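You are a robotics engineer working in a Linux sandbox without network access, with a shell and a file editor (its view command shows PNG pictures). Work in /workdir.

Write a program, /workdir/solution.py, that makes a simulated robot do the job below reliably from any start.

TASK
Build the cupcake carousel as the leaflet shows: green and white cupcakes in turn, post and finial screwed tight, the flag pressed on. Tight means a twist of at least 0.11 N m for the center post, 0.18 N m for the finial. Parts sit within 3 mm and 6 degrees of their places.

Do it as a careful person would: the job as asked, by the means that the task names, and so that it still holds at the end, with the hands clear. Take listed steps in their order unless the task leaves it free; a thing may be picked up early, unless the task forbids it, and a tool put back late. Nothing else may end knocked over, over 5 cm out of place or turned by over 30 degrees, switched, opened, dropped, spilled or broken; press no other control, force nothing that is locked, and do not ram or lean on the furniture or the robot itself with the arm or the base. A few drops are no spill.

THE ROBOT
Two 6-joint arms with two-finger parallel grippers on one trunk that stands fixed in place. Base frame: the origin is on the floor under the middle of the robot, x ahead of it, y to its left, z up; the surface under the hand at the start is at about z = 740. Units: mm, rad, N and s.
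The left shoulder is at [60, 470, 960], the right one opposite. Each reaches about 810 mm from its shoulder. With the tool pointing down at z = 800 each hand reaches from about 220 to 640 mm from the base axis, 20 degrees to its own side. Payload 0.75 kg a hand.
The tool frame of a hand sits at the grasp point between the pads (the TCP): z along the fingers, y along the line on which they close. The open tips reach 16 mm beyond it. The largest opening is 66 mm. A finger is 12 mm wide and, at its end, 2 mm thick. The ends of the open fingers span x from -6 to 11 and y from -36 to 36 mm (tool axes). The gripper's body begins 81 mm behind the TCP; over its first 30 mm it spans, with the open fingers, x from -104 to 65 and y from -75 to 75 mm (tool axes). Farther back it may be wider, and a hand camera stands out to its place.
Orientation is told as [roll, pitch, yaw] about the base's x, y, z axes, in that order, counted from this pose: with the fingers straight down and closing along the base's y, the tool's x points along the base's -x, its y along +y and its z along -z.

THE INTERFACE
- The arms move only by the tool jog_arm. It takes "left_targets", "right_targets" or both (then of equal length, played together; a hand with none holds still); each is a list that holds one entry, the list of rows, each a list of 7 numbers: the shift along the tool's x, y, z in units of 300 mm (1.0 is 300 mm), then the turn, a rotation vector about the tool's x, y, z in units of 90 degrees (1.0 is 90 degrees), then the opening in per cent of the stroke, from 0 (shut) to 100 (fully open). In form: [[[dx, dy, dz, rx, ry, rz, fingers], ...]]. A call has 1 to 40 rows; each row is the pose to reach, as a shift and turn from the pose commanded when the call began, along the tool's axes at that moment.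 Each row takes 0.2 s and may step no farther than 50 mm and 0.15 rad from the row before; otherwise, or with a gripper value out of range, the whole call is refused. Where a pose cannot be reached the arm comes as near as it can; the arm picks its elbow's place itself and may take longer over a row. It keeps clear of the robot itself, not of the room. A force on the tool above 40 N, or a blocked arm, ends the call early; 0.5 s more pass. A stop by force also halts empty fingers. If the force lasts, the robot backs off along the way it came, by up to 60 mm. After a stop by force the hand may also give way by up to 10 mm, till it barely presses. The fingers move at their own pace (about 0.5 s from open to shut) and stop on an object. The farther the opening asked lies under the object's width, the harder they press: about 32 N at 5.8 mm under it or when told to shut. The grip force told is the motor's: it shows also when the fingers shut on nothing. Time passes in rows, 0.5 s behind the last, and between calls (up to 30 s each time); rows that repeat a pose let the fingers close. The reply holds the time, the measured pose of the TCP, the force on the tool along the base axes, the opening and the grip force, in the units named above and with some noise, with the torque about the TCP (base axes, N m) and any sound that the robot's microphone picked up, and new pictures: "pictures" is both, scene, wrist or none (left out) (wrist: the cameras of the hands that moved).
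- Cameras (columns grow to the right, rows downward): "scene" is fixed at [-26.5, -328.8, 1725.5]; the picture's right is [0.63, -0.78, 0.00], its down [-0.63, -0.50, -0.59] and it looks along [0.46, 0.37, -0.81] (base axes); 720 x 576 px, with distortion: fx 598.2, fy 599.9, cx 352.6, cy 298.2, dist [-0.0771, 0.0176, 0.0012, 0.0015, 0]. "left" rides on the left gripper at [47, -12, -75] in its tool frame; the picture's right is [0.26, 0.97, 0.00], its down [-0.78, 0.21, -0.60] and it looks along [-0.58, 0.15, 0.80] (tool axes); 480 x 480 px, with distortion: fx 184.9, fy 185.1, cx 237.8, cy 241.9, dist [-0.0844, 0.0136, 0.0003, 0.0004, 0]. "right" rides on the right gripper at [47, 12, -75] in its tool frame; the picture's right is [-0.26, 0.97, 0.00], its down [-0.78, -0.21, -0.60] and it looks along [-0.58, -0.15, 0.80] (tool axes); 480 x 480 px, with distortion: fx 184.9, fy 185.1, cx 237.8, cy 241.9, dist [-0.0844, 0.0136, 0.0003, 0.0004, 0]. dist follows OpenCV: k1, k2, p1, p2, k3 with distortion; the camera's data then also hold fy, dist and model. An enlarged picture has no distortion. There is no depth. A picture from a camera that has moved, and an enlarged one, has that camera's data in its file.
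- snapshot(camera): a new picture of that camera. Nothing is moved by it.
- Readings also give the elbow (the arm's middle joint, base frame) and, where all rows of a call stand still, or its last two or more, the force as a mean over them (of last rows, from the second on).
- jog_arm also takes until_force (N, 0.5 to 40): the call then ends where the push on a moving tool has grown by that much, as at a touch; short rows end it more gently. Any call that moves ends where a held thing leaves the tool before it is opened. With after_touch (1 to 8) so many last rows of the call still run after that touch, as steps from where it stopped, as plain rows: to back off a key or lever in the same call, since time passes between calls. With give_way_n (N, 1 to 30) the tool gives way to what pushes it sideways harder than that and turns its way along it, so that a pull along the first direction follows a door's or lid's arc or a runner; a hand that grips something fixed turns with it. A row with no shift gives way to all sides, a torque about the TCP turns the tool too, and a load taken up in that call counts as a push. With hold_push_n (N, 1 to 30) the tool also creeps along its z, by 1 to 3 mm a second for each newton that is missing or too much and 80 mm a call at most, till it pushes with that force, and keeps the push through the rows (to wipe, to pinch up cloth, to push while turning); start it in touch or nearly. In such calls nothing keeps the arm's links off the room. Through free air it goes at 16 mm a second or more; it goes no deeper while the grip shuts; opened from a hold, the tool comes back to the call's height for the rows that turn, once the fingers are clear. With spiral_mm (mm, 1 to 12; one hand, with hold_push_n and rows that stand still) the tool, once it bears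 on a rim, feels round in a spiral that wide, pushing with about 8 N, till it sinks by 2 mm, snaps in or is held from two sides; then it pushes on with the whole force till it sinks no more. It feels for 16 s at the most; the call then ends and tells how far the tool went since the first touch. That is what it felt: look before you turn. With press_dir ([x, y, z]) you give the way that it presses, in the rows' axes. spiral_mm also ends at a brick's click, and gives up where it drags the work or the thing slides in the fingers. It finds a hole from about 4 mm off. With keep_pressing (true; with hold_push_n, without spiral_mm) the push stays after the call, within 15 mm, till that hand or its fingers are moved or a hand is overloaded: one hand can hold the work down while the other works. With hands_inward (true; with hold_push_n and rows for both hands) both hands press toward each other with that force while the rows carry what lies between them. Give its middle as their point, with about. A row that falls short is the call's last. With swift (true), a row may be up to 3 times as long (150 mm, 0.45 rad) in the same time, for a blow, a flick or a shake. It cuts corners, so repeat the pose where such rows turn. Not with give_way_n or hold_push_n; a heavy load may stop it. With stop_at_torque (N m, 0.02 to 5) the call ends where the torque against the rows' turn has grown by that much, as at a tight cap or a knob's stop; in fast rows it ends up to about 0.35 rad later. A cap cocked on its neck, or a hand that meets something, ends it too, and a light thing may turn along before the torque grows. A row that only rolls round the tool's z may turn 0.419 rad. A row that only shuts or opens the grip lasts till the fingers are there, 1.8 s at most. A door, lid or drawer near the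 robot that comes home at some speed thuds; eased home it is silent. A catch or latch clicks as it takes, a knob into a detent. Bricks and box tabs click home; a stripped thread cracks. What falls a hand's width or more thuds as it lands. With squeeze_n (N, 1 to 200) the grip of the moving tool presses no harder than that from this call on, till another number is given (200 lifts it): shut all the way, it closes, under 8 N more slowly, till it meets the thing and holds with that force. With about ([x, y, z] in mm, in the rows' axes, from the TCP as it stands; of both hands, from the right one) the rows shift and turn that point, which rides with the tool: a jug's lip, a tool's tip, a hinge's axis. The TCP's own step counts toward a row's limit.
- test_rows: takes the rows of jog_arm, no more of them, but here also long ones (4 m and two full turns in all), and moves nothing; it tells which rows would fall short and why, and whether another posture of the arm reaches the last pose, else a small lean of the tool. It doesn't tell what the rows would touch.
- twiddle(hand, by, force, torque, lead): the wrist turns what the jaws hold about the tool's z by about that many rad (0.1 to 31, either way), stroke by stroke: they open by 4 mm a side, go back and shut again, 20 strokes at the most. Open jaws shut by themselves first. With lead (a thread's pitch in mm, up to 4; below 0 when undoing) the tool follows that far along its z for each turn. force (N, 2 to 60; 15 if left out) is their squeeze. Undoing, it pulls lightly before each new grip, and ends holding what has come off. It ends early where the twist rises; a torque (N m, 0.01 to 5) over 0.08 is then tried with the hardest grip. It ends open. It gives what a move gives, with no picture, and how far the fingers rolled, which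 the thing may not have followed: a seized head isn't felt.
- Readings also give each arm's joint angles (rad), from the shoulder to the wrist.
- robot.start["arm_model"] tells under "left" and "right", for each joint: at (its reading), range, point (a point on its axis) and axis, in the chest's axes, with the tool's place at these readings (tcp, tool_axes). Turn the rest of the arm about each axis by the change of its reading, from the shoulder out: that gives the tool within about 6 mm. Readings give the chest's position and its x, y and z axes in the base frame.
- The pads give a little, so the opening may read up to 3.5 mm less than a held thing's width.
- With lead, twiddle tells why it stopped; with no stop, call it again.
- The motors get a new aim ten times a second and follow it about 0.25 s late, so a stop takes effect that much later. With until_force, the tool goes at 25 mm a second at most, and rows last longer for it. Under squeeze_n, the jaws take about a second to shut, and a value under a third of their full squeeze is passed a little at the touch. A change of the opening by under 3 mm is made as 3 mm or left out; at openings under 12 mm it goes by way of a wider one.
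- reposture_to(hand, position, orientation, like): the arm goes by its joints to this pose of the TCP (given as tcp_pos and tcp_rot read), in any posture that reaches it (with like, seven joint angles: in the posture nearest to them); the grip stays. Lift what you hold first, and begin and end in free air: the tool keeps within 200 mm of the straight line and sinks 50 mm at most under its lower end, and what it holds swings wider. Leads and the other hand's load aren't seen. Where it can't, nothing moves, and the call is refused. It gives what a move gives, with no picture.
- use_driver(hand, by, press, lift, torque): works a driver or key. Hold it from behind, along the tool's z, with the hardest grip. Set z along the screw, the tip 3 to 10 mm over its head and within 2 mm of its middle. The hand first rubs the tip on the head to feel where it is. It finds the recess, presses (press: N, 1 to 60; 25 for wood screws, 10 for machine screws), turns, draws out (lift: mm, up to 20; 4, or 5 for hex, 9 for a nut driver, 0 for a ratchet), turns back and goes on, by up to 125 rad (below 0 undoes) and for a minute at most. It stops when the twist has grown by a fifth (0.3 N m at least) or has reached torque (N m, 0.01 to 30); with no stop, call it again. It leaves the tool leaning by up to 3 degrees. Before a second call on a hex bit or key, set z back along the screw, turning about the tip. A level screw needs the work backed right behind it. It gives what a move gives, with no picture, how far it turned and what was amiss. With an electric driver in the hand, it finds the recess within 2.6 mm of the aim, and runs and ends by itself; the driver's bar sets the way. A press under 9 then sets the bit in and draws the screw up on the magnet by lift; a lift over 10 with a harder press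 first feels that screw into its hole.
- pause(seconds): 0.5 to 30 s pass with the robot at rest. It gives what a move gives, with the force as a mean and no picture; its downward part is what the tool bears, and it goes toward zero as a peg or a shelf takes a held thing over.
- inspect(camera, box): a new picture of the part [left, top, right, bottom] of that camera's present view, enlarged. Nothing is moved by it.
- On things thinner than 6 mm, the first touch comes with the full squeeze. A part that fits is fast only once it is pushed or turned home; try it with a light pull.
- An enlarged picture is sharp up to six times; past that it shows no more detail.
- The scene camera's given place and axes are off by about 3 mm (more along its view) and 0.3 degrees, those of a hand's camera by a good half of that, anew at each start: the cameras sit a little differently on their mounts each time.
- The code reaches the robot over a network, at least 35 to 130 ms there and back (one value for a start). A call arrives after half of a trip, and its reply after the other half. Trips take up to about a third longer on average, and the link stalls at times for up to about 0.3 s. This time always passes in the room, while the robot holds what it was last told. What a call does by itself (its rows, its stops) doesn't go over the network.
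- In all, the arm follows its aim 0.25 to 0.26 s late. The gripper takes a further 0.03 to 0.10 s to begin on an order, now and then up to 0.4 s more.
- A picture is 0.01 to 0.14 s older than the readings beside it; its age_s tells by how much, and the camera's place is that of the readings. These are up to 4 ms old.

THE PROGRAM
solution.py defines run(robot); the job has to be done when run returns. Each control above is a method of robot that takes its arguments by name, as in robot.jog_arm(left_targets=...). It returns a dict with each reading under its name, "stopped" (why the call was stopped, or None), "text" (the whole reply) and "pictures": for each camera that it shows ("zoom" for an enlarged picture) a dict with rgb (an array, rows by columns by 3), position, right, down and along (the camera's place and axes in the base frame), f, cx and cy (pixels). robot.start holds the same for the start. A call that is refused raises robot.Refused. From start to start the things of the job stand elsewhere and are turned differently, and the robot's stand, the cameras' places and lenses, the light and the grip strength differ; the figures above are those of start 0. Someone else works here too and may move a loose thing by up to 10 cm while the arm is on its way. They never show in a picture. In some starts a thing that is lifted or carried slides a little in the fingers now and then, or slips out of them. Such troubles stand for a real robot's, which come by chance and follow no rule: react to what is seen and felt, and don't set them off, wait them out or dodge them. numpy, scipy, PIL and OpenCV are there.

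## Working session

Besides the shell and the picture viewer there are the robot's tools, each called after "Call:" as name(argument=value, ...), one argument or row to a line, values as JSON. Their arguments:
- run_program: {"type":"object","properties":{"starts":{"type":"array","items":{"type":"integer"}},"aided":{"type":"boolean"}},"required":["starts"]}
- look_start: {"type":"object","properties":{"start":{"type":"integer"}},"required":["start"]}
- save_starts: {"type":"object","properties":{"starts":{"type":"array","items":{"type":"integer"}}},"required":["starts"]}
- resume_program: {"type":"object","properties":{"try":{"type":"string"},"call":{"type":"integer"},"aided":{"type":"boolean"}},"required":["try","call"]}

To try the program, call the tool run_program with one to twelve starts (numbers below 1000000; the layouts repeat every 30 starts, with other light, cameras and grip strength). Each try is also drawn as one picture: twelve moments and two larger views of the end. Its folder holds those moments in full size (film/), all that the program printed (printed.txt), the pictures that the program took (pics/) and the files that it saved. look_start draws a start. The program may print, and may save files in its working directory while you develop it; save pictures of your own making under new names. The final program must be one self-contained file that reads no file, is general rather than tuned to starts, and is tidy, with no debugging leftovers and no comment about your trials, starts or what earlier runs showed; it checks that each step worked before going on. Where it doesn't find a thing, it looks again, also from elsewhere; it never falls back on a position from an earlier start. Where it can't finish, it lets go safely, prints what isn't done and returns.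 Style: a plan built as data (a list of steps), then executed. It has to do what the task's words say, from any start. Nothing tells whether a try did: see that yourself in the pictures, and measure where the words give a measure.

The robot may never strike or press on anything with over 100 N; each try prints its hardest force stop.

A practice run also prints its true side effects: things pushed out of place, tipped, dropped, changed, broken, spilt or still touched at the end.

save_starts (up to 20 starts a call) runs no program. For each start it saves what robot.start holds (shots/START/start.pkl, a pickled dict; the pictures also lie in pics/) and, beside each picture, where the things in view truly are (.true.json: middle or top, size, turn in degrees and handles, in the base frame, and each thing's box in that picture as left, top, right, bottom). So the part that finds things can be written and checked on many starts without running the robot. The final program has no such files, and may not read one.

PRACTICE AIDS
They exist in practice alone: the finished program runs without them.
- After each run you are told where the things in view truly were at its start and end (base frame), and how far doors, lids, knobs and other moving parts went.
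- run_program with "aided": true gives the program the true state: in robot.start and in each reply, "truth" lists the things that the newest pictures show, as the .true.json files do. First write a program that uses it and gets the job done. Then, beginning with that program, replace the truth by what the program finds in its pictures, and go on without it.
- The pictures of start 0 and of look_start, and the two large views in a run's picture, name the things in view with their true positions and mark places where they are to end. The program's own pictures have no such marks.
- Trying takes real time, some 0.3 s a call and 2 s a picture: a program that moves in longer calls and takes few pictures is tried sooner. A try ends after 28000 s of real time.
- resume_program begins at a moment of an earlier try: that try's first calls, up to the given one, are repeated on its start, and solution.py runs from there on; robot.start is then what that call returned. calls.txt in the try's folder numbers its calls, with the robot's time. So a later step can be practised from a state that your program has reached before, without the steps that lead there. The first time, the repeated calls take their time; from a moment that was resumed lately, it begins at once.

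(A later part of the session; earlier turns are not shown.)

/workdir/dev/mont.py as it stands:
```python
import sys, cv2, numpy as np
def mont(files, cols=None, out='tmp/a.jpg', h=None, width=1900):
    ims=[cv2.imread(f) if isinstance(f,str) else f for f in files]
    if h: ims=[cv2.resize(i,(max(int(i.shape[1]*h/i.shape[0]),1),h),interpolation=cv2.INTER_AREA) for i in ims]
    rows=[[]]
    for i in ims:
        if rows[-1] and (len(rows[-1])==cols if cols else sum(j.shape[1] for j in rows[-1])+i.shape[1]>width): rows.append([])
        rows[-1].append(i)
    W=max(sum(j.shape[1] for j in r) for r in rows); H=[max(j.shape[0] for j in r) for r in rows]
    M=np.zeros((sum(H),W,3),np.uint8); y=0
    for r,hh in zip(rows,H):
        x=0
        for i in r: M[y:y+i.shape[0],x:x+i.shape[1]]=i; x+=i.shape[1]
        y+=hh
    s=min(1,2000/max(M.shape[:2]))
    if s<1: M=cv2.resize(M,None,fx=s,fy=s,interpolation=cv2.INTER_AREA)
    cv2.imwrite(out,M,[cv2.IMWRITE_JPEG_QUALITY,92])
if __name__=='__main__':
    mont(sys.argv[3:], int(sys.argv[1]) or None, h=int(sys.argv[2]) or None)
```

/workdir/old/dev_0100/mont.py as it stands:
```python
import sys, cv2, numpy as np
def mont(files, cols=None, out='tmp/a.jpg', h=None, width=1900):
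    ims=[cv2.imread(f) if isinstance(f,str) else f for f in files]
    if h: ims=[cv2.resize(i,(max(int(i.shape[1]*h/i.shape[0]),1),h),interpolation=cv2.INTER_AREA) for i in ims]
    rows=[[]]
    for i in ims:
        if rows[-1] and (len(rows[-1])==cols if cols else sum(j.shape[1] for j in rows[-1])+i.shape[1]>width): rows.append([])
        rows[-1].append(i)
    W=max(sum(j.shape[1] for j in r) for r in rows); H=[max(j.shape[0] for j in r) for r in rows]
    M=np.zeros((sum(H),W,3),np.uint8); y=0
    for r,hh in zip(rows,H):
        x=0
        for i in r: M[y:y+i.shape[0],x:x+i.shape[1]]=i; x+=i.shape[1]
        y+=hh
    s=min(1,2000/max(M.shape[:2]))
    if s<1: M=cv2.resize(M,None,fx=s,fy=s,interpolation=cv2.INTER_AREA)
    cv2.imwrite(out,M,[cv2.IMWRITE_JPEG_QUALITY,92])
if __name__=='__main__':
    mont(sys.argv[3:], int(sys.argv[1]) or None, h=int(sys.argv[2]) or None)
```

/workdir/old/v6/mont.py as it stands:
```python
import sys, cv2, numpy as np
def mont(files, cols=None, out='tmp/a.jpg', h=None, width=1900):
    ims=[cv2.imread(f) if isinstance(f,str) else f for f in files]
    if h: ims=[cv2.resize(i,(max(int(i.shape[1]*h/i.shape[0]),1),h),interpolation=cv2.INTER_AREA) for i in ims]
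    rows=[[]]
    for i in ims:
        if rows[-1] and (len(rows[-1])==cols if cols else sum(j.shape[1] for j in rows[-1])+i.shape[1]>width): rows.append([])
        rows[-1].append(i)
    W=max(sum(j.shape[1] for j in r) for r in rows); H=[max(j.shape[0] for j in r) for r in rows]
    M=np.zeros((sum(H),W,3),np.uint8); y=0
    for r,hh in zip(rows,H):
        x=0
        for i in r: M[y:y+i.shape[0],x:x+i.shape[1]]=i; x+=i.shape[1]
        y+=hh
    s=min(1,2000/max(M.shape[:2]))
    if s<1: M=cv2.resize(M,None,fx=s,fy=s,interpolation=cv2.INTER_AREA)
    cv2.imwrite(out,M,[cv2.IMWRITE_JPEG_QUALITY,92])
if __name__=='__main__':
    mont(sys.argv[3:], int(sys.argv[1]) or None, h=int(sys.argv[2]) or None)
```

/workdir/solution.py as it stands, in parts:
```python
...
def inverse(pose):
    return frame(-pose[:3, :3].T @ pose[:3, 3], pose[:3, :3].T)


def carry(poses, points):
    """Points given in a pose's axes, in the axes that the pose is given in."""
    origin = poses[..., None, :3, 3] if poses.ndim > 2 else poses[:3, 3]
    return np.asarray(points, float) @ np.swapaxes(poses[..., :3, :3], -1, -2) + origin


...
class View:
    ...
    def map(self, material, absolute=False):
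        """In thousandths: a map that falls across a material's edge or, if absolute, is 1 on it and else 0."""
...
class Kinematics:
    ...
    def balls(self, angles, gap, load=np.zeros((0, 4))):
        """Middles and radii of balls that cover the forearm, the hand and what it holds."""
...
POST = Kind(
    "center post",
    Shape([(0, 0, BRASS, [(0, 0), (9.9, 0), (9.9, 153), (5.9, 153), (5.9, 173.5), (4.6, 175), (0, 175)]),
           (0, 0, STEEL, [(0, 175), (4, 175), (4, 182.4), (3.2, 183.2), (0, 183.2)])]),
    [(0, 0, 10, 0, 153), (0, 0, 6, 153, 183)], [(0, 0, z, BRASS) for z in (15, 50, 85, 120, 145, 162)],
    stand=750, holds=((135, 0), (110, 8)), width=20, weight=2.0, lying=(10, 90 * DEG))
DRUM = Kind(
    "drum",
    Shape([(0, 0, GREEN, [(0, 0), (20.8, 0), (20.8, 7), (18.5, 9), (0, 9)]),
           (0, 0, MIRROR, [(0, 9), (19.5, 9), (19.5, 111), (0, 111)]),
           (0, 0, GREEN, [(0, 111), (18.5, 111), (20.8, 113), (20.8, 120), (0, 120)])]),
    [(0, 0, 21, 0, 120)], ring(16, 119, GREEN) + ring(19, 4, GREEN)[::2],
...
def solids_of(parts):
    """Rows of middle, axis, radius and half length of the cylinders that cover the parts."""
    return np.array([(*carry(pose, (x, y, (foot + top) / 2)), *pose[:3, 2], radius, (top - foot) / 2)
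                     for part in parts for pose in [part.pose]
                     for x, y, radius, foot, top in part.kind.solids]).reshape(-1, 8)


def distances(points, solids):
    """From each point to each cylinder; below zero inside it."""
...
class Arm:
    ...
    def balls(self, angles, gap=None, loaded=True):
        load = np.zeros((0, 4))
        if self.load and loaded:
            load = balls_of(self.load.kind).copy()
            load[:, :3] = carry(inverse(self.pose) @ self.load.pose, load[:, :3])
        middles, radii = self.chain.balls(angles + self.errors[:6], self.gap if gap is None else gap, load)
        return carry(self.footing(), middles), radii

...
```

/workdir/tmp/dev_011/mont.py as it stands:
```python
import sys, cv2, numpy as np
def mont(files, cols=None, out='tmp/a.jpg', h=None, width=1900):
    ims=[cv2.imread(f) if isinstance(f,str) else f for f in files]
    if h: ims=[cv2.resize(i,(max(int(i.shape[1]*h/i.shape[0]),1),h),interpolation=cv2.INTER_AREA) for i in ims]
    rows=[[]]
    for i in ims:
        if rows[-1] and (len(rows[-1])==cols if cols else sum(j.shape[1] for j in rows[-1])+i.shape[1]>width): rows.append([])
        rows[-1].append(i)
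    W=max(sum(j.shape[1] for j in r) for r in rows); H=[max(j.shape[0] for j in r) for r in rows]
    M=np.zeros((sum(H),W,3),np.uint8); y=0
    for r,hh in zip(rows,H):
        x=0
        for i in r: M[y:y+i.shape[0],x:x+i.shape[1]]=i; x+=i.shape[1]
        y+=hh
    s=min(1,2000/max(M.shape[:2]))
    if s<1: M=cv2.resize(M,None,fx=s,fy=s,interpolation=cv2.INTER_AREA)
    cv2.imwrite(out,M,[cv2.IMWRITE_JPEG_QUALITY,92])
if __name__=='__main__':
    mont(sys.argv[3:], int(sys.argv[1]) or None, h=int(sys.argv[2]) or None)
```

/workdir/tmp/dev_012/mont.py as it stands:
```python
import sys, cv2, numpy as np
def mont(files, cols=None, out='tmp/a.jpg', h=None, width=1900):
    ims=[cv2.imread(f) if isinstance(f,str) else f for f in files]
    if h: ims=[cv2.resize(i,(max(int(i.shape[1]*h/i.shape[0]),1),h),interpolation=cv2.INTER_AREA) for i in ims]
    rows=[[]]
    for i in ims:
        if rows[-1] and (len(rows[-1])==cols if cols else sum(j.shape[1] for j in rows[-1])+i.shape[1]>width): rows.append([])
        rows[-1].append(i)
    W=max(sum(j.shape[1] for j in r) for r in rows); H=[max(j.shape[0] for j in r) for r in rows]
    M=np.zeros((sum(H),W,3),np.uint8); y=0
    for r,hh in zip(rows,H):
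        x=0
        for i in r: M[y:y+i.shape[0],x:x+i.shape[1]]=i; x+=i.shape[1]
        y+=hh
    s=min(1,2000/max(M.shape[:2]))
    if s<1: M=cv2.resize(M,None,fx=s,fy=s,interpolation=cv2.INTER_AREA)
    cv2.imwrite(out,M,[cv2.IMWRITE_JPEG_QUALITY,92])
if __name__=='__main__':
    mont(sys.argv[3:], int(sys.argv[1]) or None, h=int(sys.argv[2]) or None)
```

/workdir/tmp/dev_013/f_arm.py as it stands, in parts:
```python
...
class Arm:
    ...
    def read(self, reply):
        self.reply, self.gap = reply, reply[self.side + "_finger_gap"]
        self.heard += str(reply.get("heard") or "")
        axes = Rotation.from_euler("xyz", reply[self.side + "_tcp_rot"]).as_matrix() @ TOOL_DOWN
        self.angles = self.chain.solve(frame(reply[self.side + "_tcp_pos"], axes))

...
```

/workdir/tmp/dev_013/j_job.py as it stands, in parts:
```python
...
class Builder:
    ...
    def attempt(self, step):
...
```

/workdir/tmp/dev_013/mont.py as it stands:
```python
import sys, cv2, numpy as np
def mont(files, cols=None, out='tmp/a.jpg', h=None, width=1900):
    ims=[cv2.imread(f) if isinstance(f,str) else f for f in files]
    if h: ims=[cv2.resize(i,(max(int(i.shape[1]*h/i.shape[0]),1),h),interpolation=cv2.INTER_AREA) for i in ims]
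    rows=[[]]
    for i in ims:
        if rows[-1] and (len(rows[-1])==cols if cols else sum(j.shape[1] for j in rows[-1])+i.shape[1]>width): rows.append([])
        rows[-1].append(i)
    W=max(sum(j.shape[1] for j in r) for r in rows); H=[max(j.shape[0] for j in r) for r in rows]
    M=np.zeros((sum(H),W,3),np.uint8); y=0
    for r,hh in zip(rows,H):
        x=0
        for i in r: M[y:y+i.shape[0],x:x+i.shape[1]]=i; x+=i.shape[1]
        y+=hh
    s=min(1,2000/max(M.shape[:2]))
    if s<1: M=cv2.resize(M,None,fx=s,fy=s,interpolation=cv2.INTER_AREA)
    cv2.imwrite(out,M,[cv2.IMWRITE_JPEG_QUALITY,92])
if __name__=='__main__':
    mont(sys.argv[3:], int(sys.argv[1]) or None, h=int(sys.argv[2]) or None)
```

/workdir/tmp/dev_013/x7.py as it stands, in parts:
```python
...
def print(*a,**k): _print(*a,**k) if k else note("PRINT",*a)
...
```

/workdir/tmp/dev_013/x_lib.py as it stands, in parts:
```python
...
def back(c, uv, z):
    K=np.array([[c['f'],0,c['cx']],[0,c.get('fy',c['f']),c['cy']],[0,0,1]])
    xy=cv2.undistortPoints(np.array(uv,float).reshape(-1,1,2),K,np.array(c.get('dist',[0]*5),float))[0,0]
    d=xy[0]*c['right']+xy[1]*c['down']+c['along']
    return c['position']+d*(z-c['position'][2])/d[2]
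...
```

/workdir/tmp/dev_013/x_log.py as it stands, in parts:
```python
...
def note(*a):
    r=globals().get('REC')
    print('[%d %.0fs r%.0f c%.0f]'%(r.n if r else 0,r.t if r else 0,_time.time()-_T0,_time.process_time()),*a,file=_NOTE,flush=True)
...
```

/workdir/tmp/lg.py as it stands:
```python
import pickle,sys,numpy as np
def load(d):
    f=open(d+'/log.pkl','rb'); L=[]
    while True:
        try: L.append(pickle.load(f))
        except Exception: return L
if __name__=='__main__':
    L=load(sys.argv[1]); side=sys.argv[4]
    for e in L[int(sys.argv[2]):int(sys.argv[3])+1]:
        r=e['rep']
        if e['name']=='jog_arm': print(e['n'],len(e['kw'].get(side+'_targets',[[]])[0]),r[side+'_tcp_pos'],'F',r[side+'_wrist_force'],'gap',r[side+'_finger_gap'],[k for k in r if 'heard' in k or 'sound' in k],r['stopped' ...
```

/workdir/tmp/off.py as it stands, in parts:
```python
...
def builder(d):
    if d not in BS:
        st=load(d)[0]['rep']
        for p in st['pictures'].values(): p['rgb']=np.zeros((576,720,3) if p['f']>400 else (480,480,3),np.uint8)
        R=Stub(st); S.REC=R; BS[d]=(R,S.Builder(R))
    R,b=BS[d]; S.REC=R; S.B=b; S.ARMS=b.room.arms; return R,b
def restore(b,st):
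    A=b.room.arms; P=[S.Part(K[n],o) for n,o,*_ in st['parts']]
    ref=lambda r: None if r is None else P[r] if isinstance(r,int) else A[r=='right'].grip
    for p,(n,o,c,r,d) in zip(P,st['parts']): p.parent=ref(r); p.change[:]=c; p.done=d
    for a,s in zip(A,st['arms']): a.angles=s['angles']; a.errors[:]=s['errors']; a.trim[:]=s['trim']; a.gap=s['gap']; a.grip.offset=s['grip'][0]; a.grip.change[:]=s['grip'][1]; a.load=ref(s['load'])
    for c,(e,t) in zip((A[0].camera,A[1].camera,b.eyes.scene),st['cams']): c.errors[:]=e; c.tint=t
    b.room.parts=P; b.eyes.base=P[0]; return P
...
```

```bash
cd /workdir && cat tmp/n.sh tmp/ctx.sh; W=215 tmp/n.sh runs/013_start12 440 505
```

```text
#!/bin/bash
# usage n.sh dir [from] [to]
sed -e 's/ r[0-9]* c[0-9]*\]/]/' -e 's/\["left joints.*//' -e 's/\["right joints.*//' -e 's/center post/post/g' -e 's/seat\[[^]]*\]//g' -e 's/  */ /g' $1/note.txt | grep -v "base yaw" | sed -n "${2:-1},${3:-9999}p" | cut -c1-${W:-260}
#!/bin/bash
# ctx.sh dir pattern nth before after
n=$(grep -n "$2" $1/note.txt | sed -n "${3:-1}p" | cut -d: -f1); W=${W:-215} tmp/n.sh $1 $((n-${4:-10})) $((n+${5:-0})) | grep -v "home_in\|PRINT\|attempt.*RAISES" | sed -e 's/ trim\[[^]]*\]//' -e 's/ F \[/ F[/' -e 's/cupcake/c./g' -e 's/mid\[[^]]*\]//'
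[835 1069s] check_part right canopy -> 0.94 mid[ 613.2 -286.4 769. ] true canopy[-5. 0. 5.] slant0
[836 1072s] home_in T[ 612.4 -291.3 807.7] lean-37 -> 0.63 
[837 1073s] shut_on right canopy -> None gap 35.5 force 33.1
[839 1075s] check_grip right -> 0.89 grip[1.7 0.1 0.4][-0.1 0. -0.1] gap35.5
[839 1075s] placing right -> (0.70 T[496.3 46.7 933.3] lean-37) 
[846 1108s] check_grip right -> 0.88 grip[1.7 0.1 0.4][-0.1 0.1 -0. ] gap35.5
[849 1108s] check_seat right canopy -> (0.77 0.66) off[-1.4 -0.9 41.5] tilt[0. 0.] grip[1.8 0.2 0.4][-0.1 0. -0.1] gap35.5 trim[ 0.4 -0.8 0.4 0. -0.1 -0. ] base[501.4 49.5] mid[500. 48.7 936.2] true canopy[-5. 0. 6.
[850 1110s] line err [-1.1 0.8 -5.1] off[-1.4 0.8 28.9] tilt[0.3 0. ] F [-0.5, 1.3, -0.1]
[853 1113s] home_in T[496.3 46.8 967.3] lean-37 [-36.12 0.25 57.02] -> 2.51 
[854 1114s] line err [-0.6 0.4 -3.3] off[-0.3 0.4 19.7] tilt[-0.2 0. ] F [3.2, 2.5, -2.8]
[855 1115s] line err [-0.3 0.8 -0.6] off[ 0. 1. 19.4] tilt[-0.3 -0.1] F [-1.1, -0.4, -1.5]
[856 1116s] home_in T[496.3 46.8 953.3] lean-37 [-36.12 0.25 57.02] -> 0.78 
[857 1118s] line err [0.3 0.5 4.6] off[ 0.7 1. 13.7] tilt[-0.3 -0.5] F [3.2, 1.8, 1.1]
[858 1119s] line err [-0.1 -0. -2.2] off[ 0.5 1. 16.5] tilt[-0.2 -0.5] F [1.6, 1.5, -6.6]
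[861 1119s] check_seat right canopy -> (0.80 0.71) off[-0.7 0.4 16.2] tilt[-0.1 -0.6] grip[1.8 0.2 0.3][-0. 0.1 -0.1] gap35.5 trim[ 0.7 -0.7 0.4 0. -0.1 -0. ] base[501.4 49.7] mid[500.6 49.8 910.8] true canopy[-6. 0
[862 1121s] line err [ 0.2 0.4 -2.7] off[ 0.6 0.8 17.4] tilt[-0.3 -0.3] F [-1.9, -2.7, -4.2]
[865 1123s] home_in T[496.3 47. 953.2] lean-37 [-36.09 0.25 57.01] -> 0.85 
[866 1125s] line err [0.3 0.3 5.8] off[ 1.1 1. 14.8] tilt[-0.7 -0.5] F [4.2, 5.5, -0.8]
[867 1126s] line err [0.4 0.1 4. ] off[ 1.4 0.9 23.8] tilt[-0.6 -0.5] F [-2.5, -4.0, -4.7]
[870 1126s] check_seat right canopy -> (0.78 0.62) off[-0.1 -0. 23.4] tilt[-0.5 -0.5] grip[1.8 0.2 0.4][-0.1 0.1 -0.1] gap35.5 trim[ 0.4 -0.8 0.3 0. -0.1 0. ] base[501.5 49.7] mid[501.1 49.4 918.1] true canopy[-5. 1
[871 1128s] line err [-0.9 -0.3 0.7] off[-1.2 -0.2 20.7] tilt[0.1 0.1] F [-6.4, -9.2, -3.0]
[874 1130s] home_in T[496.2 47.2 953.2] lean-37 [-36.06 0.25 57.05] -> 1.35 
[875 1132s] line err [0.1 0.2 1.9] off[ 0.1 0.8 10.9] tilt[-0.2 -0.3] F [-2.4, -4.4, -3.3]
[876 1133s] line err [0.2 0.4 1.7] off[0.3 1.2 1.7] tilt[-0.3 -0.4] F [2.1, 2.4, 0.5]
[877 1134s] press right [3.] -> None off[0.4 0.7 1. ] tilt[-0.3 -0.4] push3 F[2.9, 4.5, 1.1] 
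[880 1134s] check_seat right canopy -> (0.78 0.78) off[-0.7 1.3 -0.3] tilt[ 0. -0.4] grip[1.7 0.1 0.4][-0.1 -0. -0.1] gap35.5 trim[ 0.5 -1.2 1.2 0.1 -0.2 0. ] base[501.3 49.3] mid[500.6 50.4 894.3] true canopy[-6. -
[885 1138s] check_seat right canopy -> (0.82 0.79) off[-0.5 0.6 -0.1] tilt[-0. -0.1] grip[1.7 0.1 0.4][-0.1 -0. -0.1] gap46.4 trim[ 1. -0.6 0.7 -0. -0.2 0.1] base[501.3 49.7] mid[500.8 50.2 894.5] true canopy[-6. -0
[885 1138s] >> attempt finial15
[889 1149s] check_part right finial True -> 0.91 mid[ 312.6 -412.8 752.1] true finial[-10. -2. 2.] slant82
[889 1149s] look_closely finial -> None 
[889 1149s] choose [1] [6] -> (right finial T[-5.9 0. 17. ] lean80 ) 
[891 1157s] check_part right finial -> 0.86 mid[ 313.1 -412.1 751.9] true finial[-10. -3. 2.] slant86
[893 1158s] check_part right finial -> 0.92 mid[ 313.1 -412.1 752.3] true finial[-10. -3. 2.] slant89
[895 1162s] home_in T[ 309.3 -414.8 758.3] lean-9 -> 0.42 
[896 1164s] shut_on right finial -> None gap 26.1 force 33.4
[898 1166s] check_grip right -> 0.88 grip[2. 0.1 0.8][ 0. -1.7 -0.6] gap26.1
[898 1166s] placing right -> (0.61 T[501.4 42.9 953.1] lean78) 
[902 1181s] check_grip right -> 0.72 grip[ 1.9 -0.2 -2.3][ 0.2 -4.2 -1.7] gap24.5
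[905 1181s] check_seat right finial -> (0.69 0.67) off[ 0.3 -5.1 20. ] tilt[-1.8 -6.8] grip[ 3.9 -0. -3.9][ 0.3 -8.8 -2.5] gap24.5 trim[ 0.6 -0.6 -0.3 -0. 0.4 -0. ] base[501.4 49.7] mid[501.5 43.7 966.1] true finial
[905 1181s] placing right -> (0.61 T[501.5 48.5 953. ] lean71) 
[907 1183s] check_grip right -> 0.75 grip[ 3.1 0.1 -3.8][ 0.3 -6.6 -2.4] gap24.5
[910 1183s] check_seat right finial -> (0.67 0.70) off[-0.1 -0.9 20.1] tilt[0.3 0.2] grip[ 3.9 0. -4.1][ 0.3 -8.9 -2.7] gap24.5 trim[ 0.5 -0.5 0.1 0. 0.5 -0. ] base[501.1 49.6] mid[500.9 49.5 966.5] true finial[-6. 
[911 1185s] line err [-0.5 -0.7 0.6] off[-0.5 -0.6 13.6] tilt[-0. -0.] F [0.6, 0.0, 0.9]
[914 1187s] home_in T[500.9 48.8 966.2] lean71 [17.44 -0.69 7.74] -> 1.06 
[915 1189s] line err [ 0.5 -0.2 1.2] off[ 0.5 -0.2 7.6] tilt[0.1 0.1] F [0.0, 0.4, 1.8]
[916 1190s] press right [3.] -> None off[ 0.4 -0.1 7.5] tilt[ 0. -0.1] push3 F[0.0, -0.8, 4.5] 
[919 1190s] check_seat right finial -> (0.72 0.66) off[-0.1 -0.3 8. ] tilt[-0.1 0. ] grip[ 3.8 0.1 -4.1][ 0.3 -8.7 -2.9] gap24.5 trim[ 0.7 -0.7 0.2 0. 0.5 -0.1] base[501.2 49.7] mid[501. 50.1 954.5] true finial[-5. 
[924 1194s] check_seat right finial -> (0.85 0.73) off[ 0. -0.1 8.2] tilt[-0.3 -0.8] grip[ 3.8 0.1 -4.1][ 0.3 -8.7 -2.9] gap37.4 trim[ 0.4 -0.9 0.3 -0. 0.4 0. ] base[501.4 50. ] mid[501.4 50.3 954.5] true finial[-5.
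[924 1194s] best_stroke finial -> (left 15xT[-0.9 3.5 20.8] lean37) 
[928 1201s] check_part left finial -> 0.90 mid[501.3 49.7 953.6] true finial[-5. 1. 6.] slant1
[930 1202s] check_part left finial -> 0.91 mid[502.2 49.9 953.4] true finial[-6. 1. 7.] slant1
[931 1204s] home_in T[498.5 49.4 961.9] lean38 -> 0.65 
[934 1204s] check_seat left finial -> (0.85 0.71) off[0.2 0.3 8.2] tilt[-1. -0.7] grip[-1.7 0.3 2.8][-0.3 0.7 0. ] gap38.0 trim[-0.6 0.4 -0.1 -0. 0.4 0.1] base[501.4 49.8] mid[501.3 50.5 954.6] true finial[-5. 1. 5.
[935 1206s] home_in T[497.8 49.9 963.2] lean37 -> 0.76 
[936 1208s] shut_on left finial -> None gap 26.3 force 33.3
[940 1218s] stroke [7, 5]
[942 1220s] home_in T[497.8 49.9 963.2] lean37 -> 2.08 
[943 1222s] shut_on left finial -> None gap 26.3 force 33.3
[947 1232s] stroke [6, 8]
[949 1233s] home_in T[497.8 49.9 963.2] lean37 -> 1.39 
[950 1235s] shut_on left finial -> None gap 26.5 force 32.8
[954 1245s] stroke [5, 7]
[956 1247s] home_in T[497.8 49.9 963.2] lean37 -> 0.93 
[957 1248s] shut_on left finial -> None gap 26.1 force 33.0
[961 1259s] stroke [3, 7]
[964 1259s] check_seat left finial -> (0.86 0.71) off[0.1 0.4 6.7] tilt[-0.8 -0.6] grip[-1.7 0.3 2.8][-0.3 0.7 0. ] gap38.2 trim[-0.2 0.4 -0.1 -0. 0.3 0.1] base[501.5 49.8] mid[501.3 50.6 953.2] true finial[-5. 0. 6
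```

```bash
cd /workdir && cat > tmp/c.sh <<'E'
#!/bin/bash
# c.sh dir fromcall tocall
tmp/n.sh $1 | awk -v a=$2 -v b=$3 '{n=substr($1,2)+0; if(n>=a&&n<=b)print}' | grep -v "home_in\|attempt.*RAISES\|put .*RAISES" | sed -e 's/ trim\[[^]]*\]//' -e 's/ base\[[^]]*\]//' -e 's/ F \[/ F[/' -e 's/ cupcake/c./g' -e 's/mid\[[^]]*\]//' -e 's/ [0-9]*s\]/]/' | cut -c1-${W:-170}
E
chmod +x tmp/c.sh; tmp/c.sh runs/013_start12 450 505; echo; tmp/c.sh runs/013_start8 335 385
```

```text
[453] line err [ 5.3 1.4 12.4] off[ 4.6 1.7 13.5] tilt[-1. -1.] F[-9.3, -13.7, 12.7]
[454] line err [-1.9 -1.6 -4.4] off[ 2.4 -0.2 14.1] tilt[-0.5 -0.5] F[1.2, -0.4, -1.4]
[457] check_seat right greenc. -> (0.66 0.85) off[ 2.2 0.6 15.3] tilt[-0.7 -0.5] grip[0.2 1.4 0.9][ 0. -3.1 -0.2] gap36.7  true upcake[-5. -1. 4.]
[458] line err [0.2 0.7 3.3] off[ 1.9 0. 15.3] tilt[-0.4 -0.4] F[-10.9, -13.8, 6.5]
[462] line err [ 2.6 4. 14. ] off[ 4.7 3.8 15.2] tilt[-1. -1.2] F[-10.5, -12.9, 13.4]
[463] line err [-1.1 -2.8 -4.4] off[ 3.4 0.4 15.6] tilt[-0.7 -0.2] F[0.4, 0.1, -3.0]
[466] check_seat right greenc. -> (0.65 0.84) off[ 2.6 0.7 15.5] tilt[-0.8 -0.4] grip[0.3 1.5 0.7][ 0.1 -3.2 -0.2] gap36.7  true upcake[-5. -1. 5.]
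[467] line err [-1.5 -2.2 -2.6] off[ 0.8 -1.8 15.3] tilt[-0.2 0.1] F[-3.7, -6.0, -1.5]
[467] PRINT Trying again: the greenc. does not go into its place.
[467] >> mend greenc.5 [1]
[468] check_grip right -> 0.59 grip[-0.1 0.9 2.3][ 0.2 -2.3 -0.2] gap36.7
[468] >> attempt greenc.5
[468] placing right -> (0.74 T[464.8 -9.6 796.3] lean20) 
[470] check_grip right -> 0.54 grip[-0.7 0.6 3.2][ 0.4 -2. -0.3] gap36.7
[473] check_seat right greenc. -> (0.63 0.86) off[-2.8 1.3 23.5] tilt[1.1 0.8] grip[0.2 1.4 1. ][ 0.2 -1.5 -0.2] gap36.7  true upcake[-5. -1. 3.]
[474] line err [0.4 1.2 0.9] off[ 0.4 1.2 12.8] tilt[0. 0.] F[-0.5, 0.6, 1.1]
[478] line err [-0.5 0.2 -0.2] off[-0.6 0.3 0.8] tilt[ 0.1 -0.1] F[-2.9, -3.3, 2.1]
[479] line err [0.9 1.7 1.2] off[1. 1.9 1.2] tilt[-0.2 -0.4] F[-1.2, 0.2, 1.5]
[480] press right [1.] -> None off[1.6 3.3 1.7] tilt[-0.4 -0.8] push1 F[-1.6, -2.1, 2.5] 
[483] check_seat right greenc. -> (0.58 0.85) off[1. 3.4 1.6] tilt[1.2 0. ] grip[-0.1 1.5 1. ][ 0.1 0.4 -0.2] gap36.7  true upcake[-6. -1. 4.]
[484] line err [ 0. -0.2 -1.6] off[ 1. 3.2 16.4] tilt[1.3 0. ] F[0.0, 0.1, -3.5]
[484] PRINT Trying again: the greenc. does not go into its place.
[484] >> mend greenc.5 [2]
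[485] check_grip right -> 0.58 grip[0.4 1.4 1.3][ 0.1 -0.4 -0.2] gap36.7
[485] placing right -> (0.72 T[336.8 -22.8 775.6] lean22) 
[485] placing right -> (-0.99 T[336.5 177.6 775.6] lean22) 
[485] placing right -> (0.72 T[ 436. -141.4 775.6] lean22) 
[485] placing right -> (0.72 T[341.9 -39. 776.6] lean22) 
[485] placing right -> (0.72 T[336.8 -22.8 775.6] lean22) 
[488] check_grip right -> 0.63 grip[0.3 0.9 4.2][ 0.3 0.7 -0.3] gap36.7
[489] line err [-1. -0.2 -0.5] off[-0.9 -0.3 7.5] tilt[-0.1 0.1] F[0.9, 0.9, 1.8]
[491] line err [0.6 0.4 0.3] off[0.7 0.5 0.3] tilt[-0.2 -0.1] F[-1.8, -2.4, 1.8]
[493] >> attempt greenc.5
[493] choose [2] [6] -> (right greenc. T[-0.7 -2.5 35.7] lean-15 ) 
[495] check_part right greenc. -> 0.88  true upcake[-5. 1. 3.] slant0
[497] check_part right greenc. -> 0.87  true upcake[-5. 1. 2.] slant1
[499] shut_on right greenc. -> None gap 35.8 force 2.5
[500] line err [-0.6 -0.3 -0.7] off[-0.9 -2.3 30.9] tilt[-0.4 -0.4] F[0.8, 0.7, -2.9]
[501] check_grip right -> 0.75 grip[-0.6 0.3 4.3][0.1 2.6 0. ] gap35.8
[501] placing right -> (0.79 T[467.8 -7.8 800.2] lean-13) 
[505] check_grip right -> 0.68 grip[-1.2 0.1 5.1][0.1 3.5 0.1] gap35.8

[335] line err [ 0.5 -0.2 -0.1] off[-3. 1.7 31.2] tilt[-0.1 0.3] F[1.5, 3.7, -3.3]
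[336] check_grip right -> 0.66 grip[-1.6 0. 4. ][ 0.1 -1.3 -0.1] gap33.6
[336] placing right -> (0.77 T[528.1 -13.2 798.5] lean29) 
[340] check_grip right -> 0.84 grip[-3.1 0.4 6.7][ 0.2 -1.6 -0.2] gap33.6
[343] check_seat right whitec. -> (0.70 0.92) off[ 1.2 3.3 21.1] tilt[-0.5 -0.8] grip[-2. 1. 4.3][-0.1 -2.2 -0. ] gap33.6  true upcake[-7. -2. 6.]
[344] line err [-1. 0.3 -1.3] off[-1.1 0.3 10.7] tilt[0.1 0. ] F[-5.1, -4.0, 1.4]
[348] line err [0.9 0.7 2.3] off[1. 0.7 3.3] tilt[-0.2 -0.1] F[-5.6, -3.6, 1.1]
[349] line err [1.1 0.8 3. ] off[1.3 0.9 3. ] tilt[-0.3 -0.1] F[-1.2, 0.1, 1.9]
[350] press right [1.] -> None off[2.4 2. 3.3] tilt[-0.5 -0.3] push1 F[0.1, 0.1, 1.5] 
[353] check_seat right whitec. -> (0.65 0.92) off[3.9 3.7 1.4] tilt[-0.5 -0.2] grip[-2.8 1. 6.2][-0.1 -2.3 -0. ] gap33.6  true upcake[-8. -3. 7.]
[354] line err [1.3 1.6 1.8] off[ 5.3 5.5 19.9] tilt[-0.7 -0.5] F[3.4, 2.8, -3.4]
[354] PRINT Trying again: the whitec. does not go into its place.
[354] >> mend whitec.3 [1]
[355] check_grip right -> 0.82 grip[-3.3 0.7 7. ][ 0.1 -1.5 -0.2] gap33.6
[355] >> attempt whitec.3
[355] placing right -> (0.78 T[526.2 -15.8 800.3] lean29) 
[357] check_grip right -> 0.82 grip[-3.9 0.4 7.7][ 0.3 -1.1 -0.3] gap33.6
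[360] check_seat right whitec. -> (0.65 0.92) off[-1. 0.5 21.8] tilt[0.2 0.6] grip[-2.4 1.1 5.6][ 0.2 -0.6 -0.3] gap33.6  true upcake[-8. -2. 7.]
[361] line err [0.4 0.3 0.6] off[ 0.5 0.3 12.6] tilt[-0.2 0.1] F[0.9, 1.1, 1.6]
[362] line err [0.5 0.5 2. ] off[0.7 0.6 3.1] tilt[-0.2 -0.2] F[-3.6, -2.7, 1.2]
[363] line err [1. 1. 2.8] off[1.2 1.2 2.8] tilt[-0.4 -0.3] F[-2.3, -2.5, 1.5]
[364] press right [1.] -> None off[1.6 1.5 2.4] tilt[-0.4 -0.4] push1 F[-1.1, -1.6, 2.0] 
[367] check_seat right whitec. -> (0.63 0.92) off[2.7 3. 1. ] tilt[-0.8 -0.8] grip[-3. 1. 6.8][ 0.2 -1.3 -0.3] gap33.6  true upcake[-9. -3. 8.]
[368] line err [1.3 1.2 2.6] off[ 4.4 4.5 20.7] tilt[-1.3 -1.3] F[5.7, 5.1, -2.2]
[368] PRINT Trying again: the whitec. does not go into its place.
[368] >> mend whitec.3 [2]
[369] check_grip right -> 0.74 grip[-3.8 0.7 7.5][ 0.3 -0.6 -0.3] gap33.6
[369] placing right -> (0.76 T[309.3 -79.4 780.3] lean30) 
[369] placing right -> (0.77 T[330.5 15.2 780.3] lean30) 
[369] placing right -> (-0.98 T[349.9 176.4 780.3] lean30) 
[369] placing right -> (0.77 T[327.5 16.9 781.6] lean30) 
[369] placing right -> (0.76 T[309.3 -79.4 780.3] lean30) 
[372] check_grip right -> 0.73 grip[-3. 1. 7.7][ 0.4 -1.7 -0.5] gap33.6
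[373] line err [0.1 1.1 0. ] off[0.3 1.1 8.1] tilt[-0.3 -0.1] F[-0.1, 1.0, 1.1]
[375] line err [ 0.2 0.8 -0.9] off[ 0.3 0.9 -0.9] tilt[-0.1 -0. ] F[-0.6, -0.2, 2.1]
[377] >> attempt whitec.3
[377] choose [3] [6] -> (right whitec. T[-0.7 1.7 27.4] lean37 ) 
[379] check_part right whitec. -> 0.78  true upcake[-5. 0. 3.] slant0
[381] check_part right whitec. -> 0.73  true upcake[-5. 0. 3.] slant0
[384] shut_on right whitec. -> None gap 34.3 force 4.8
[385] line err [-0.7 -1.3 -0.9] off[-6.5 0.6 29.8] tilt[0.2 0.5] F[1.2, 5.1, -1.7]
```

```bash
cd /workdir && ls runs/013_start8/v03[3-6]* runs/013_start12/v04[3-6]* | xargs -n1 basename | tr '\n' ' '; python3 dev/mont.py 2 400 runs/013_start8/v0343* runs/013_start8/v0353* runs/013_start12/v0457* runs/013_start12/v0483* runs/013_start8/v0340* runs/013_start8/v0331*
```

```text
v0430_seat.jpg v0439_seat.jpg v0448_seat.jpg v0457_seat.jpg v0466_seat.jpg v0468_grip.jpg v0336_grip.jpg v0340_grip.jpg v0343_seat.jpg v0353_seat.jpg v0355_grip.jpg v0357_grip.jpg v0360_seat.jpg v0367_seat.jpg v0369_grip.jpg [ WARN:0@0.019] global loadsave.cpp:275 findDecoder imread_('runs/013_start8/v0331*'): can't open/read file: check file path/integrity
Traceback (most recent call last):
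  File "/workdir/dev/mont.py", line 19, in <module>
    mont(sys.argv[3:], int(sys.argv[1]) or None, h=int(sys.argv[2]) or None)
    ~~~~^^^^^^^^^^^^^^^^^^^^^^^^^^^^^^^^^^^^^^^^^^^^^^^^^^^^^^^^^^^^^^^^^^^^
  File "/workdir/dev/mont.py", line 4, in mont
    if h: ims=[cv2.resize(i,(max(int(i.shape[1]*h/i.shape[0]),1),h),interpolation=cv2.INTER_AREA) for i in ims]
                                     ^^^^^^^
AttributeError: 'NoneType' object has no attribute 'shape'
```

```bash
cd /workdir && python3 dev/mont.py 1 420 runs/013_start8/v0343* runs/013_start8/v0353* runs/013_start12/v0457* runs/013_start12/v0483*
```

```text
(no output)
```

View /workdir/tmp/a.jpg

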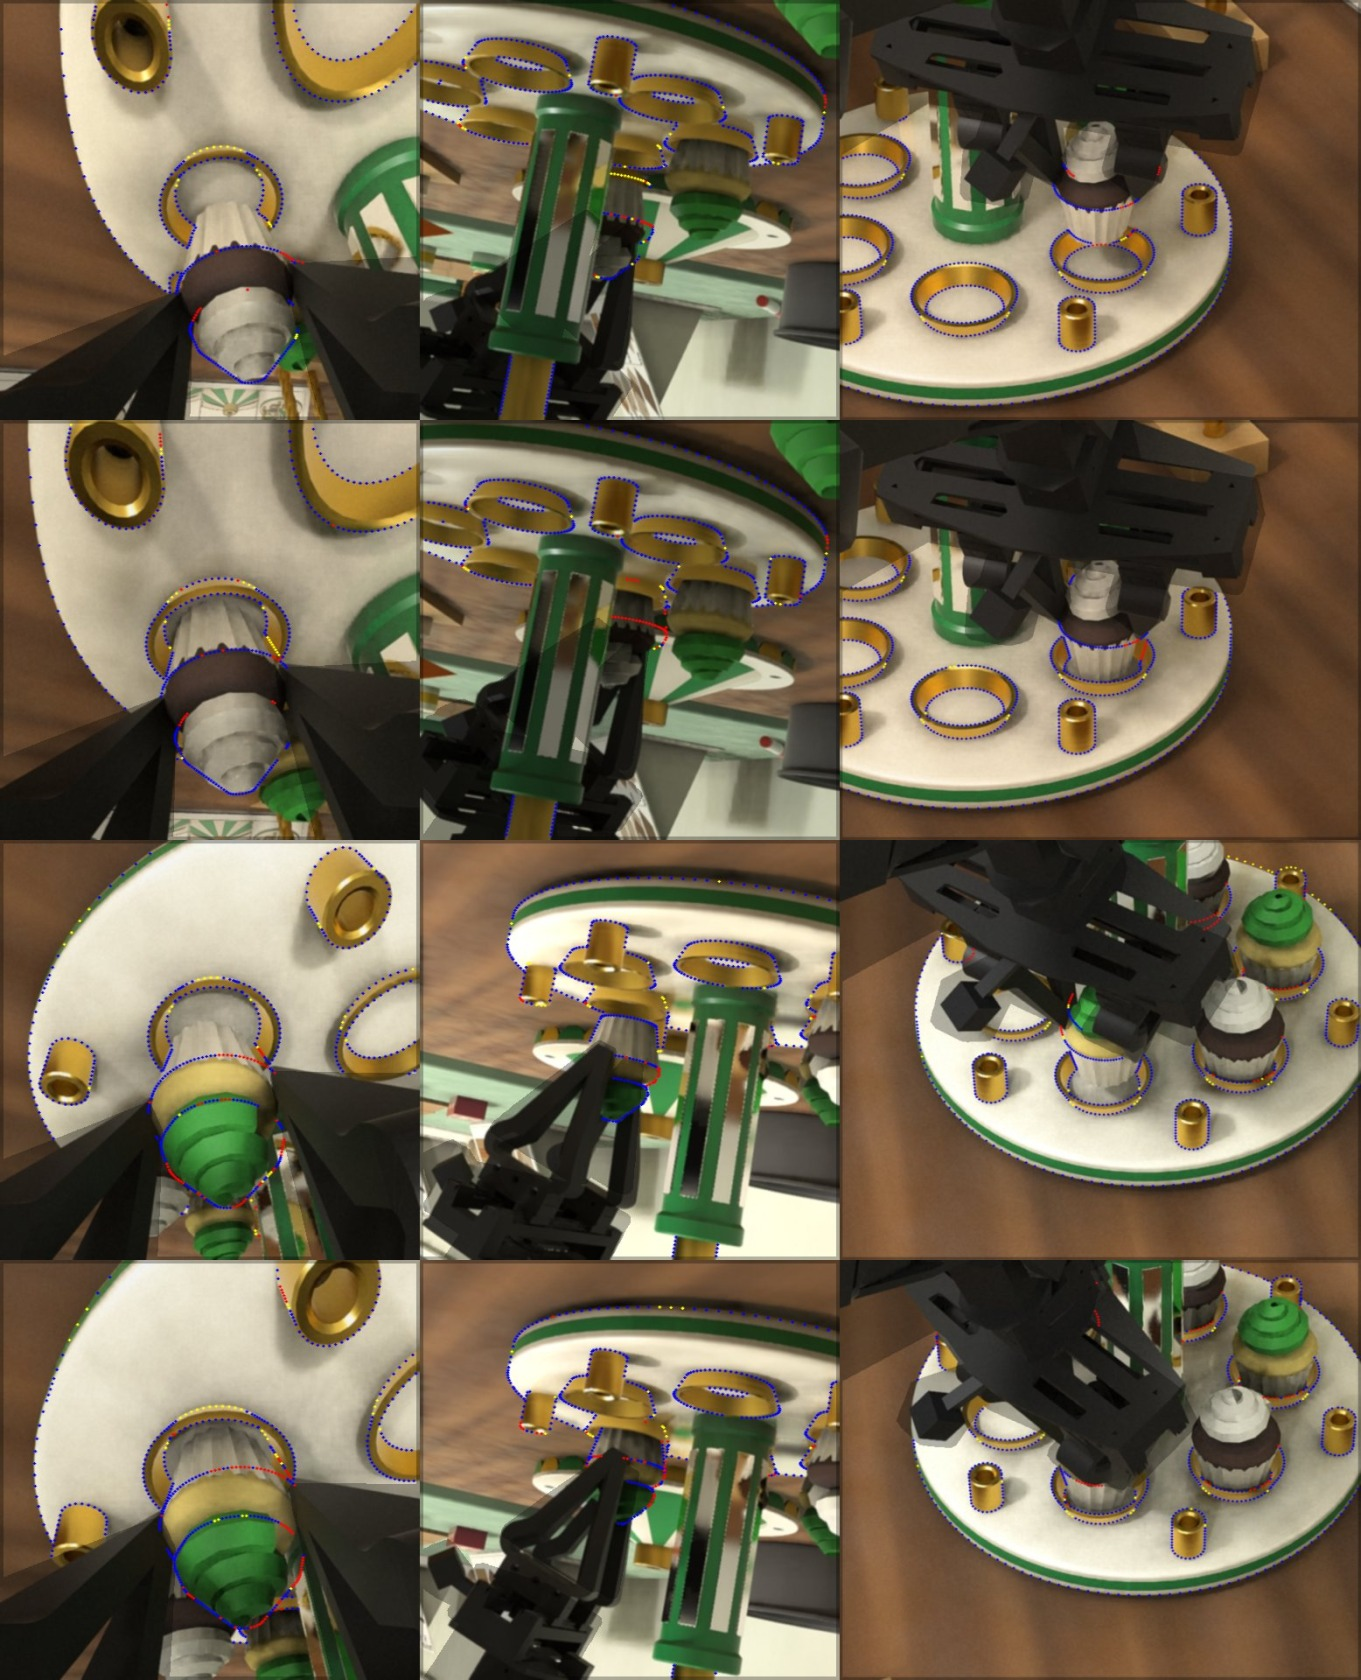

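```bash
cd /workdir && cat > tmp/forces.py <<'E'
import sys,re,glob; sys.path.insert(0,'tmp')
from lg import load
import numpy as np
lim=float(sys.argv[2])
for d in sorted(glob.glob('runs/%s_start*'%sys.argv[1])):
    N=open(d+'/note.txt').read().split('\n'); steps=[(int(re.match(r'\[(\d+)',l).group(1)),l.split('attempt ')[1]) for l in N if '>> attempt' in l]
    out={}
    for e in load(d):
        if e['name']!='jog_arm' or 'refused' in e['rep']: continue
        side='left' if 'left_targets' in e['kw'] else 'right'; F=np.array(e['rep'][side+'_wrist_force'])
        st=([s for n,s in steps if n<e['n']] or ['prep'])[-1]
        if np.linalg.norm(F)>lim and not st.startswith('flag'): out.setdefault(st,[]).append((np.linalg.norm(F),e['n'],side[0],F.round().astype(int).tolist()))
    print(d[9:],'; '.join('%s x%d %d%s%s'%(k.replace(' cupcake','C'),len(v),*max(v)[1:]) for k,v in out.items()).replace(', ',','))
E
python3 tmp/forces.py 013 15; python3 - <<'E'
import sys; sys.path.insert(0,'/workdir/tmp')
from lg import load
L=load('/workdir/runs/013_start8')
for n in (0,331,336,343,353,380,395,1044):
    print(n,[(t['centre'],t['size'],t['tilt']) for t in L[n]['rep'].get('truth') or [] if 'cupcake' in t['name']])
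E
```

```text
start12 greenC5 x21 462r[-10,-13,13]; finial15 x1 1110l[10,-13,1]
start2 
start31 
start33 finial15 x4 926l[10,-12,-1]
start35 
start39 finial15 x2 940l[12,-12,0]
start4 center post0 x1 92l[-7,8,14]
start41 
start44 
start48 
start6 
start8 
0 [([535.0, 276.0, 766.0], [42.0, 40.0, 53.0], 0), ([398.0, 422.0, 766.0], [42.0, 40.0, 53.0], 0), ([509.0, 468.0, 766.0], [42.0, 40.0, 53.0], 0), ([380.0, 281.0, 766.0], [42.0, 40.0, 53.0], 0), ([596.0, 365.0, 766.0], [42.0, 40.0, 53.0], 0), ([455.0, 341.0, 766.0], [42.0, 40.0, 53.0], 0)]
331 [([535.0, 276.0, 766.0], [42.0, 40.0, 53.0], 0), ([398.0, 422.0, 766.0], [42.0, 40.0, 53.0], 0), ([563.0, 51.0, 786.0], [42.0, 40.0, 53.0], 0), ([380.0, 281.0, 766.0], [42.0, 40.0, 53.0], 0), ([596.0, 365.0, 766.0], [42.0, 40.0, 53.0], 0), ([333.0, 22.0, 766.0], [42.0, 40.0, 53.0], 0)]
336 [([535.0, 276.0, 766.0], [42.0, 40.0, 53.0], 0), ([398.0, 422.0, 766.0], [42.0, 40.0, 53.0], 0), ([563.0, 51.0, 786.0], [42.0, 40.0, 53.0], 0), ([380.0, 281.0, 766.0], [42.0, 40.0, 53.0], 0), ([596.0, 365.0, 766.0], [42.0, 40.0, 53.0], 0), ([332.0, 23.0, 797.0], [42.0, 40.0, 53.0], 0)]
343 [([535.0, 276.0, 766.0], [42.0, 40.0, 53.0], 0), ([398.0, 422.0, 766.0], [42.0, 40.0, 53.0], 0), ([563.0, 51.0, 786.0], [42.0, 40.0, 53.0], 0), ([380.0, 281.0, 766.0], [42.0, 40.0, 53.0], 0), ([596.0, 365.0, 766.0], [42.0, 40.0, 53.0], 0), ([527.0, -7.0, 809.0], [42.0, 40.0, 53.0], 1)]
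353 [([535.0, 276.0, 766.0], [42.0, 40.0, 53.0], 0), ([398.0, 422.0, 766.0], [42.0, 40.0, 53.0], 0), ([563.0, 51.0, 786.0], [42.0, 40.0, 53.0], 0), ([380.0, 281.0, 766.0], [42.0, 40.0, 53.0], 0), ([596.0, 365.0, 766.0], [42.0, 40.0, 53.0], 0), ([528.0, -8.0, 791.0], [42.0, 40.0, 53.0], 1)]
380 [([535.0, 276.0, 766.0], [42.0, 40.0, 53.0], 0), ([398.0, 422.0, 766.0], [42.0, 40.0, 53.0], 0), ([563.0, 51.0, 786.0], [42.0, 40.0, 53.0], 0), ([380.0, 281.0, 766.0], [42.0, 40.0, 53.0], 0), ([596.0, 365.0, 766.0], [42.0, 40.0, 53.0], 0), ([309.0, -78.0, 766.0], [42.0, 40.0, 53.0], 0)]
395 [([535.0, 276.0, 766.0], [42.0, 40.0, 53.0], 0), ([398.0, 422.0, 766.0], [42.0, 40.0, 53.0], 0), ([563.0, 51.0, 786.0], [42.0, 40.0, 53.0], 0), ([380.0, 281.0, 766.0], [42.0, 40.0, 53.0], 0), ([596.0, 365.0, 766.0], [42.0, 40.0, 53.0], 0), ([527.0, -8.0, 798.0], [42.0, 40.0, 53.0], 1)]
1044 [([461.0, -8.0, 786.0], [42.0, 40.0, 53.0], 0), ([427.0, 49.0, 786.0], [42.0, 40.0, 53.0], 0), ([562.0, 50.0, 786.0], [42.0, 40.0, 53.0], 0), ([529.0, 108.0, 786.0], [42.0, 40.0, 53.0], 0), ([461.0, 107.0, 786.0], [42.0, 40.0, 53.0], 0), ([528.0, -7.0, 786.0], [42.0, 40.0, 53.0], 0)]
```

```bash
cd /workdir && W=150 tmp/c.sh runs/013_start12 405 440 | head -30; W=150 tmp/c.sh runs/013_start4 70 100 | head -30; cat > tmp/near.py <<'E'
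import sys,glob,pickle; sys.path[:0]=['/workdir/tmp']
from off import *
from solution import *
d='/workdir/runs/'+sys.argv[1]; L=load(d); dump=pickle.load(open(sorted(glob.glob(d+'/s*.pkl'))[0],'rb'))
R,b=builder(d); P=restore(b,dump['before']); arm=b.room.arms[sys.argv[2]=='right']
for n in map(int,sys.argv[3:]):
    arm.read(L[n]['rep']); arm.load=None; T=arm.pose; back=inverse(T)
    for p in P:
        if p.kind in (POST,DRUM):
            m,r=arm.balls(arm.angles); D=distances(m,solids_of([p])).min(1)-r; i=D.argsort()[:2]
            print(n,p.kind.name,D[i].round(1),carry(back,m[i]).round(),r[i],'top in tool',carry(back@p.pose,[(0,0,z) for z in ((120,) if p.kind is DRUM else (153,183))]).round().tolist(),'gap',arm.gap)
E
python3 tmp/near.py 013_start12 right 453 462 478
```

```text
[408] line err [2.4 2. 9.4] off[ 2.9 2.6 10.5] tilt[-0.8 -1. ] F[-8.4, -10.1, 7.7]
[409] line err [0.2 0.7 1.7] off[ 3.2 3.3 17.3] tilt[-0.9 -1.1] F[2.6, 2.8, -2.5]
[412] check_seat right greenc. -> (0.60 0.87) off[ 2.9 4.3 17.8] tilt[-1.5 -1.7] grip[-0. 1.2 1.2][-0. -2.3 -0.1] gap36.7 trim[ 0. -0.5 -0.
[413] line err [2.6 2.5 7.7] off[ 3.1 2.9 19.8] tilt[-0.8 -0.8] F[-8.4, -10.4, 5.4]
[417] line err [ 4.3 2.5 12. ] off[ 4.9 3.3 13.1] tilt[-1. -1.3] F[-10.0, -12.0, 11.0]
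[418] line err [-1.1 -1.7 -4.2] off[ 3.6 1.1 13.8] tilt[-0.6 -0.6] F[-0.6, -1.4, -4.2]
[421] check_seat right greenc. -> (0.64 0.87) off[ 3.1 1.4 14.4] tilt[-0.9 -0.8] grip[0.1 1.2 1. ][ 0.1 -2.4 -0.2] gap36.7 trim[-0. -0.5 -0
[422] line err [ 1.7 -0.6 2.9] off[ 1.5 -0.2 14.9] tilt[-0.1 -0.2] F[-10.9, -12.9, 4.5]
[426] line err [ 5.2 3. 13.2] off[ 5.7 4. 14.4] tilt[-1.1 -1.3] F[-6.9, -11.6, 10.9]
[427] line err [-1.9 -2.4 -4.8] off[ 3.6 1.3 14.5] tilt[-0.8 -0.8] F[2.1, 0.7, -3.5]
[430] check_seat right greenc. -> (0.66 0.87) off[ 2.8 1.9 14.7] tilt[-0.9 -1. ] grip[0.3 1.4 0.9][ 0.1 -2.6 -0.2] gap36.7 trim[ 0. -0.4 -0
[431] line err [ 0.7 -0. 3.1] off[ 0.9 -0.5 15.1] tilt[-0.2 -0.3] F[-10.4, -12.7, 4.0]
[435] line err [ 3.6 2.9 13.1] off[ 4.3 2.9 14.3] tilt[-1.1 -1.2] F[-8.9, -11.9, 13.0]
[436] line err [-1.5 -1.1 -4.2] off[ 2.6 1.4 15. ] tilt[-0.6 -0.6] F[-1.2, -2.8, -4.0]
[439] check_seat right greenc. -> (0.64 0.87) off[ 2.5 1.7 14.8] tilt[-0.8 -0.9] grip[0.2 1.4 0.8][ 0.1 -2.9 -0.2] gap36.7 trim[ 0.1 -0.2 0
[440] line err [2.5 2.2 5.4] off[ 3.4 3.2 17.4] tilt[-0.3 -0.3] F[-10.2, -13.7, 6.5]
[70] shut_on left post -> None gap 18.8 force 25.1
[72] check_grip left -> 0.50 grip[-0.3 0.3 1.6][-0.1 0.7 0.1] gap19.1
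[72] placing left -> (0.74 T[495.9 51.6 896.8] lean38) 
[75] check_grip left -> 0.53 grip[0.7 0.6 4.5][-0.1 0.7 0.1] gap19.1
[78] check_seat left post -> (0.71 0.91) off[ 0.7 -0.7 20.7] tilt[-0.4 0.4] grip[3.1 0.4 3.7][-0. 0.5 0. ] gap19.1 trim[-0.2 -0.7 -0.6 0. -0.1 0.
[79] line err [ 1.9 -1. 7.1] off[ 3.7 -2.7 21.1] tilt[-0.7 0.7] F[-5.1, 4.5, 3.0]
[83] line err [ 3.6 -4.1 17.7] off[ 6.8 -8.4 21.3] tilt[-1.3 1.8] F[-0.8, 1.1, 11.5]
[84] line err [-0.6 0.7 -3.9] off[ 5.4 -6.6 22.4] tilt[-1. 1.3] F[0.2, 0.2, -4.4]
[87] check_seat left post -> (0.74 0.91) off[ 2.8 -0.7 22.7] tilt[ 0.3 -1.6] grip[3.1 0.4 3.6][ 0.3 3.5 -0.4] gap19.1 trim[-0.2 -0.7 -0.4 -0. -0.
[88] line err [-0.3 -0.7 1.2] off[-0.3 -0.9 15.2] tilt[0. 0.1] F[4.7, -3.6, 1.1]
[92] line err [ 0.1 -0.9 11.4] off[ 0.5 -2.5 15. ] tilt[-0.2 0.7] F[-7.4, 7.6, 13.6]
[93] line err [-0.7 0.5 -4.8] off[-0.7 -1.2 15.2] tilt[0. 0.3] F[2.3, -1.8, -6.4]
[96] check_seat left post -> (0.72 0.92) off[-0.2 -0.5 15.6] tilt[-0.3 -0.2] grip[3. 0.5 3.1][ 0.3 3.8 -0.3] gap19.1 trim[-0.4 -0.9 -0.5 -0.2 -0.
[97] line err [-1.2 0.5 1.4] off[-1.2 0.5 15.4] tilt[-0.1 0.1] F[-2.0, 1.1, 4.4]
```

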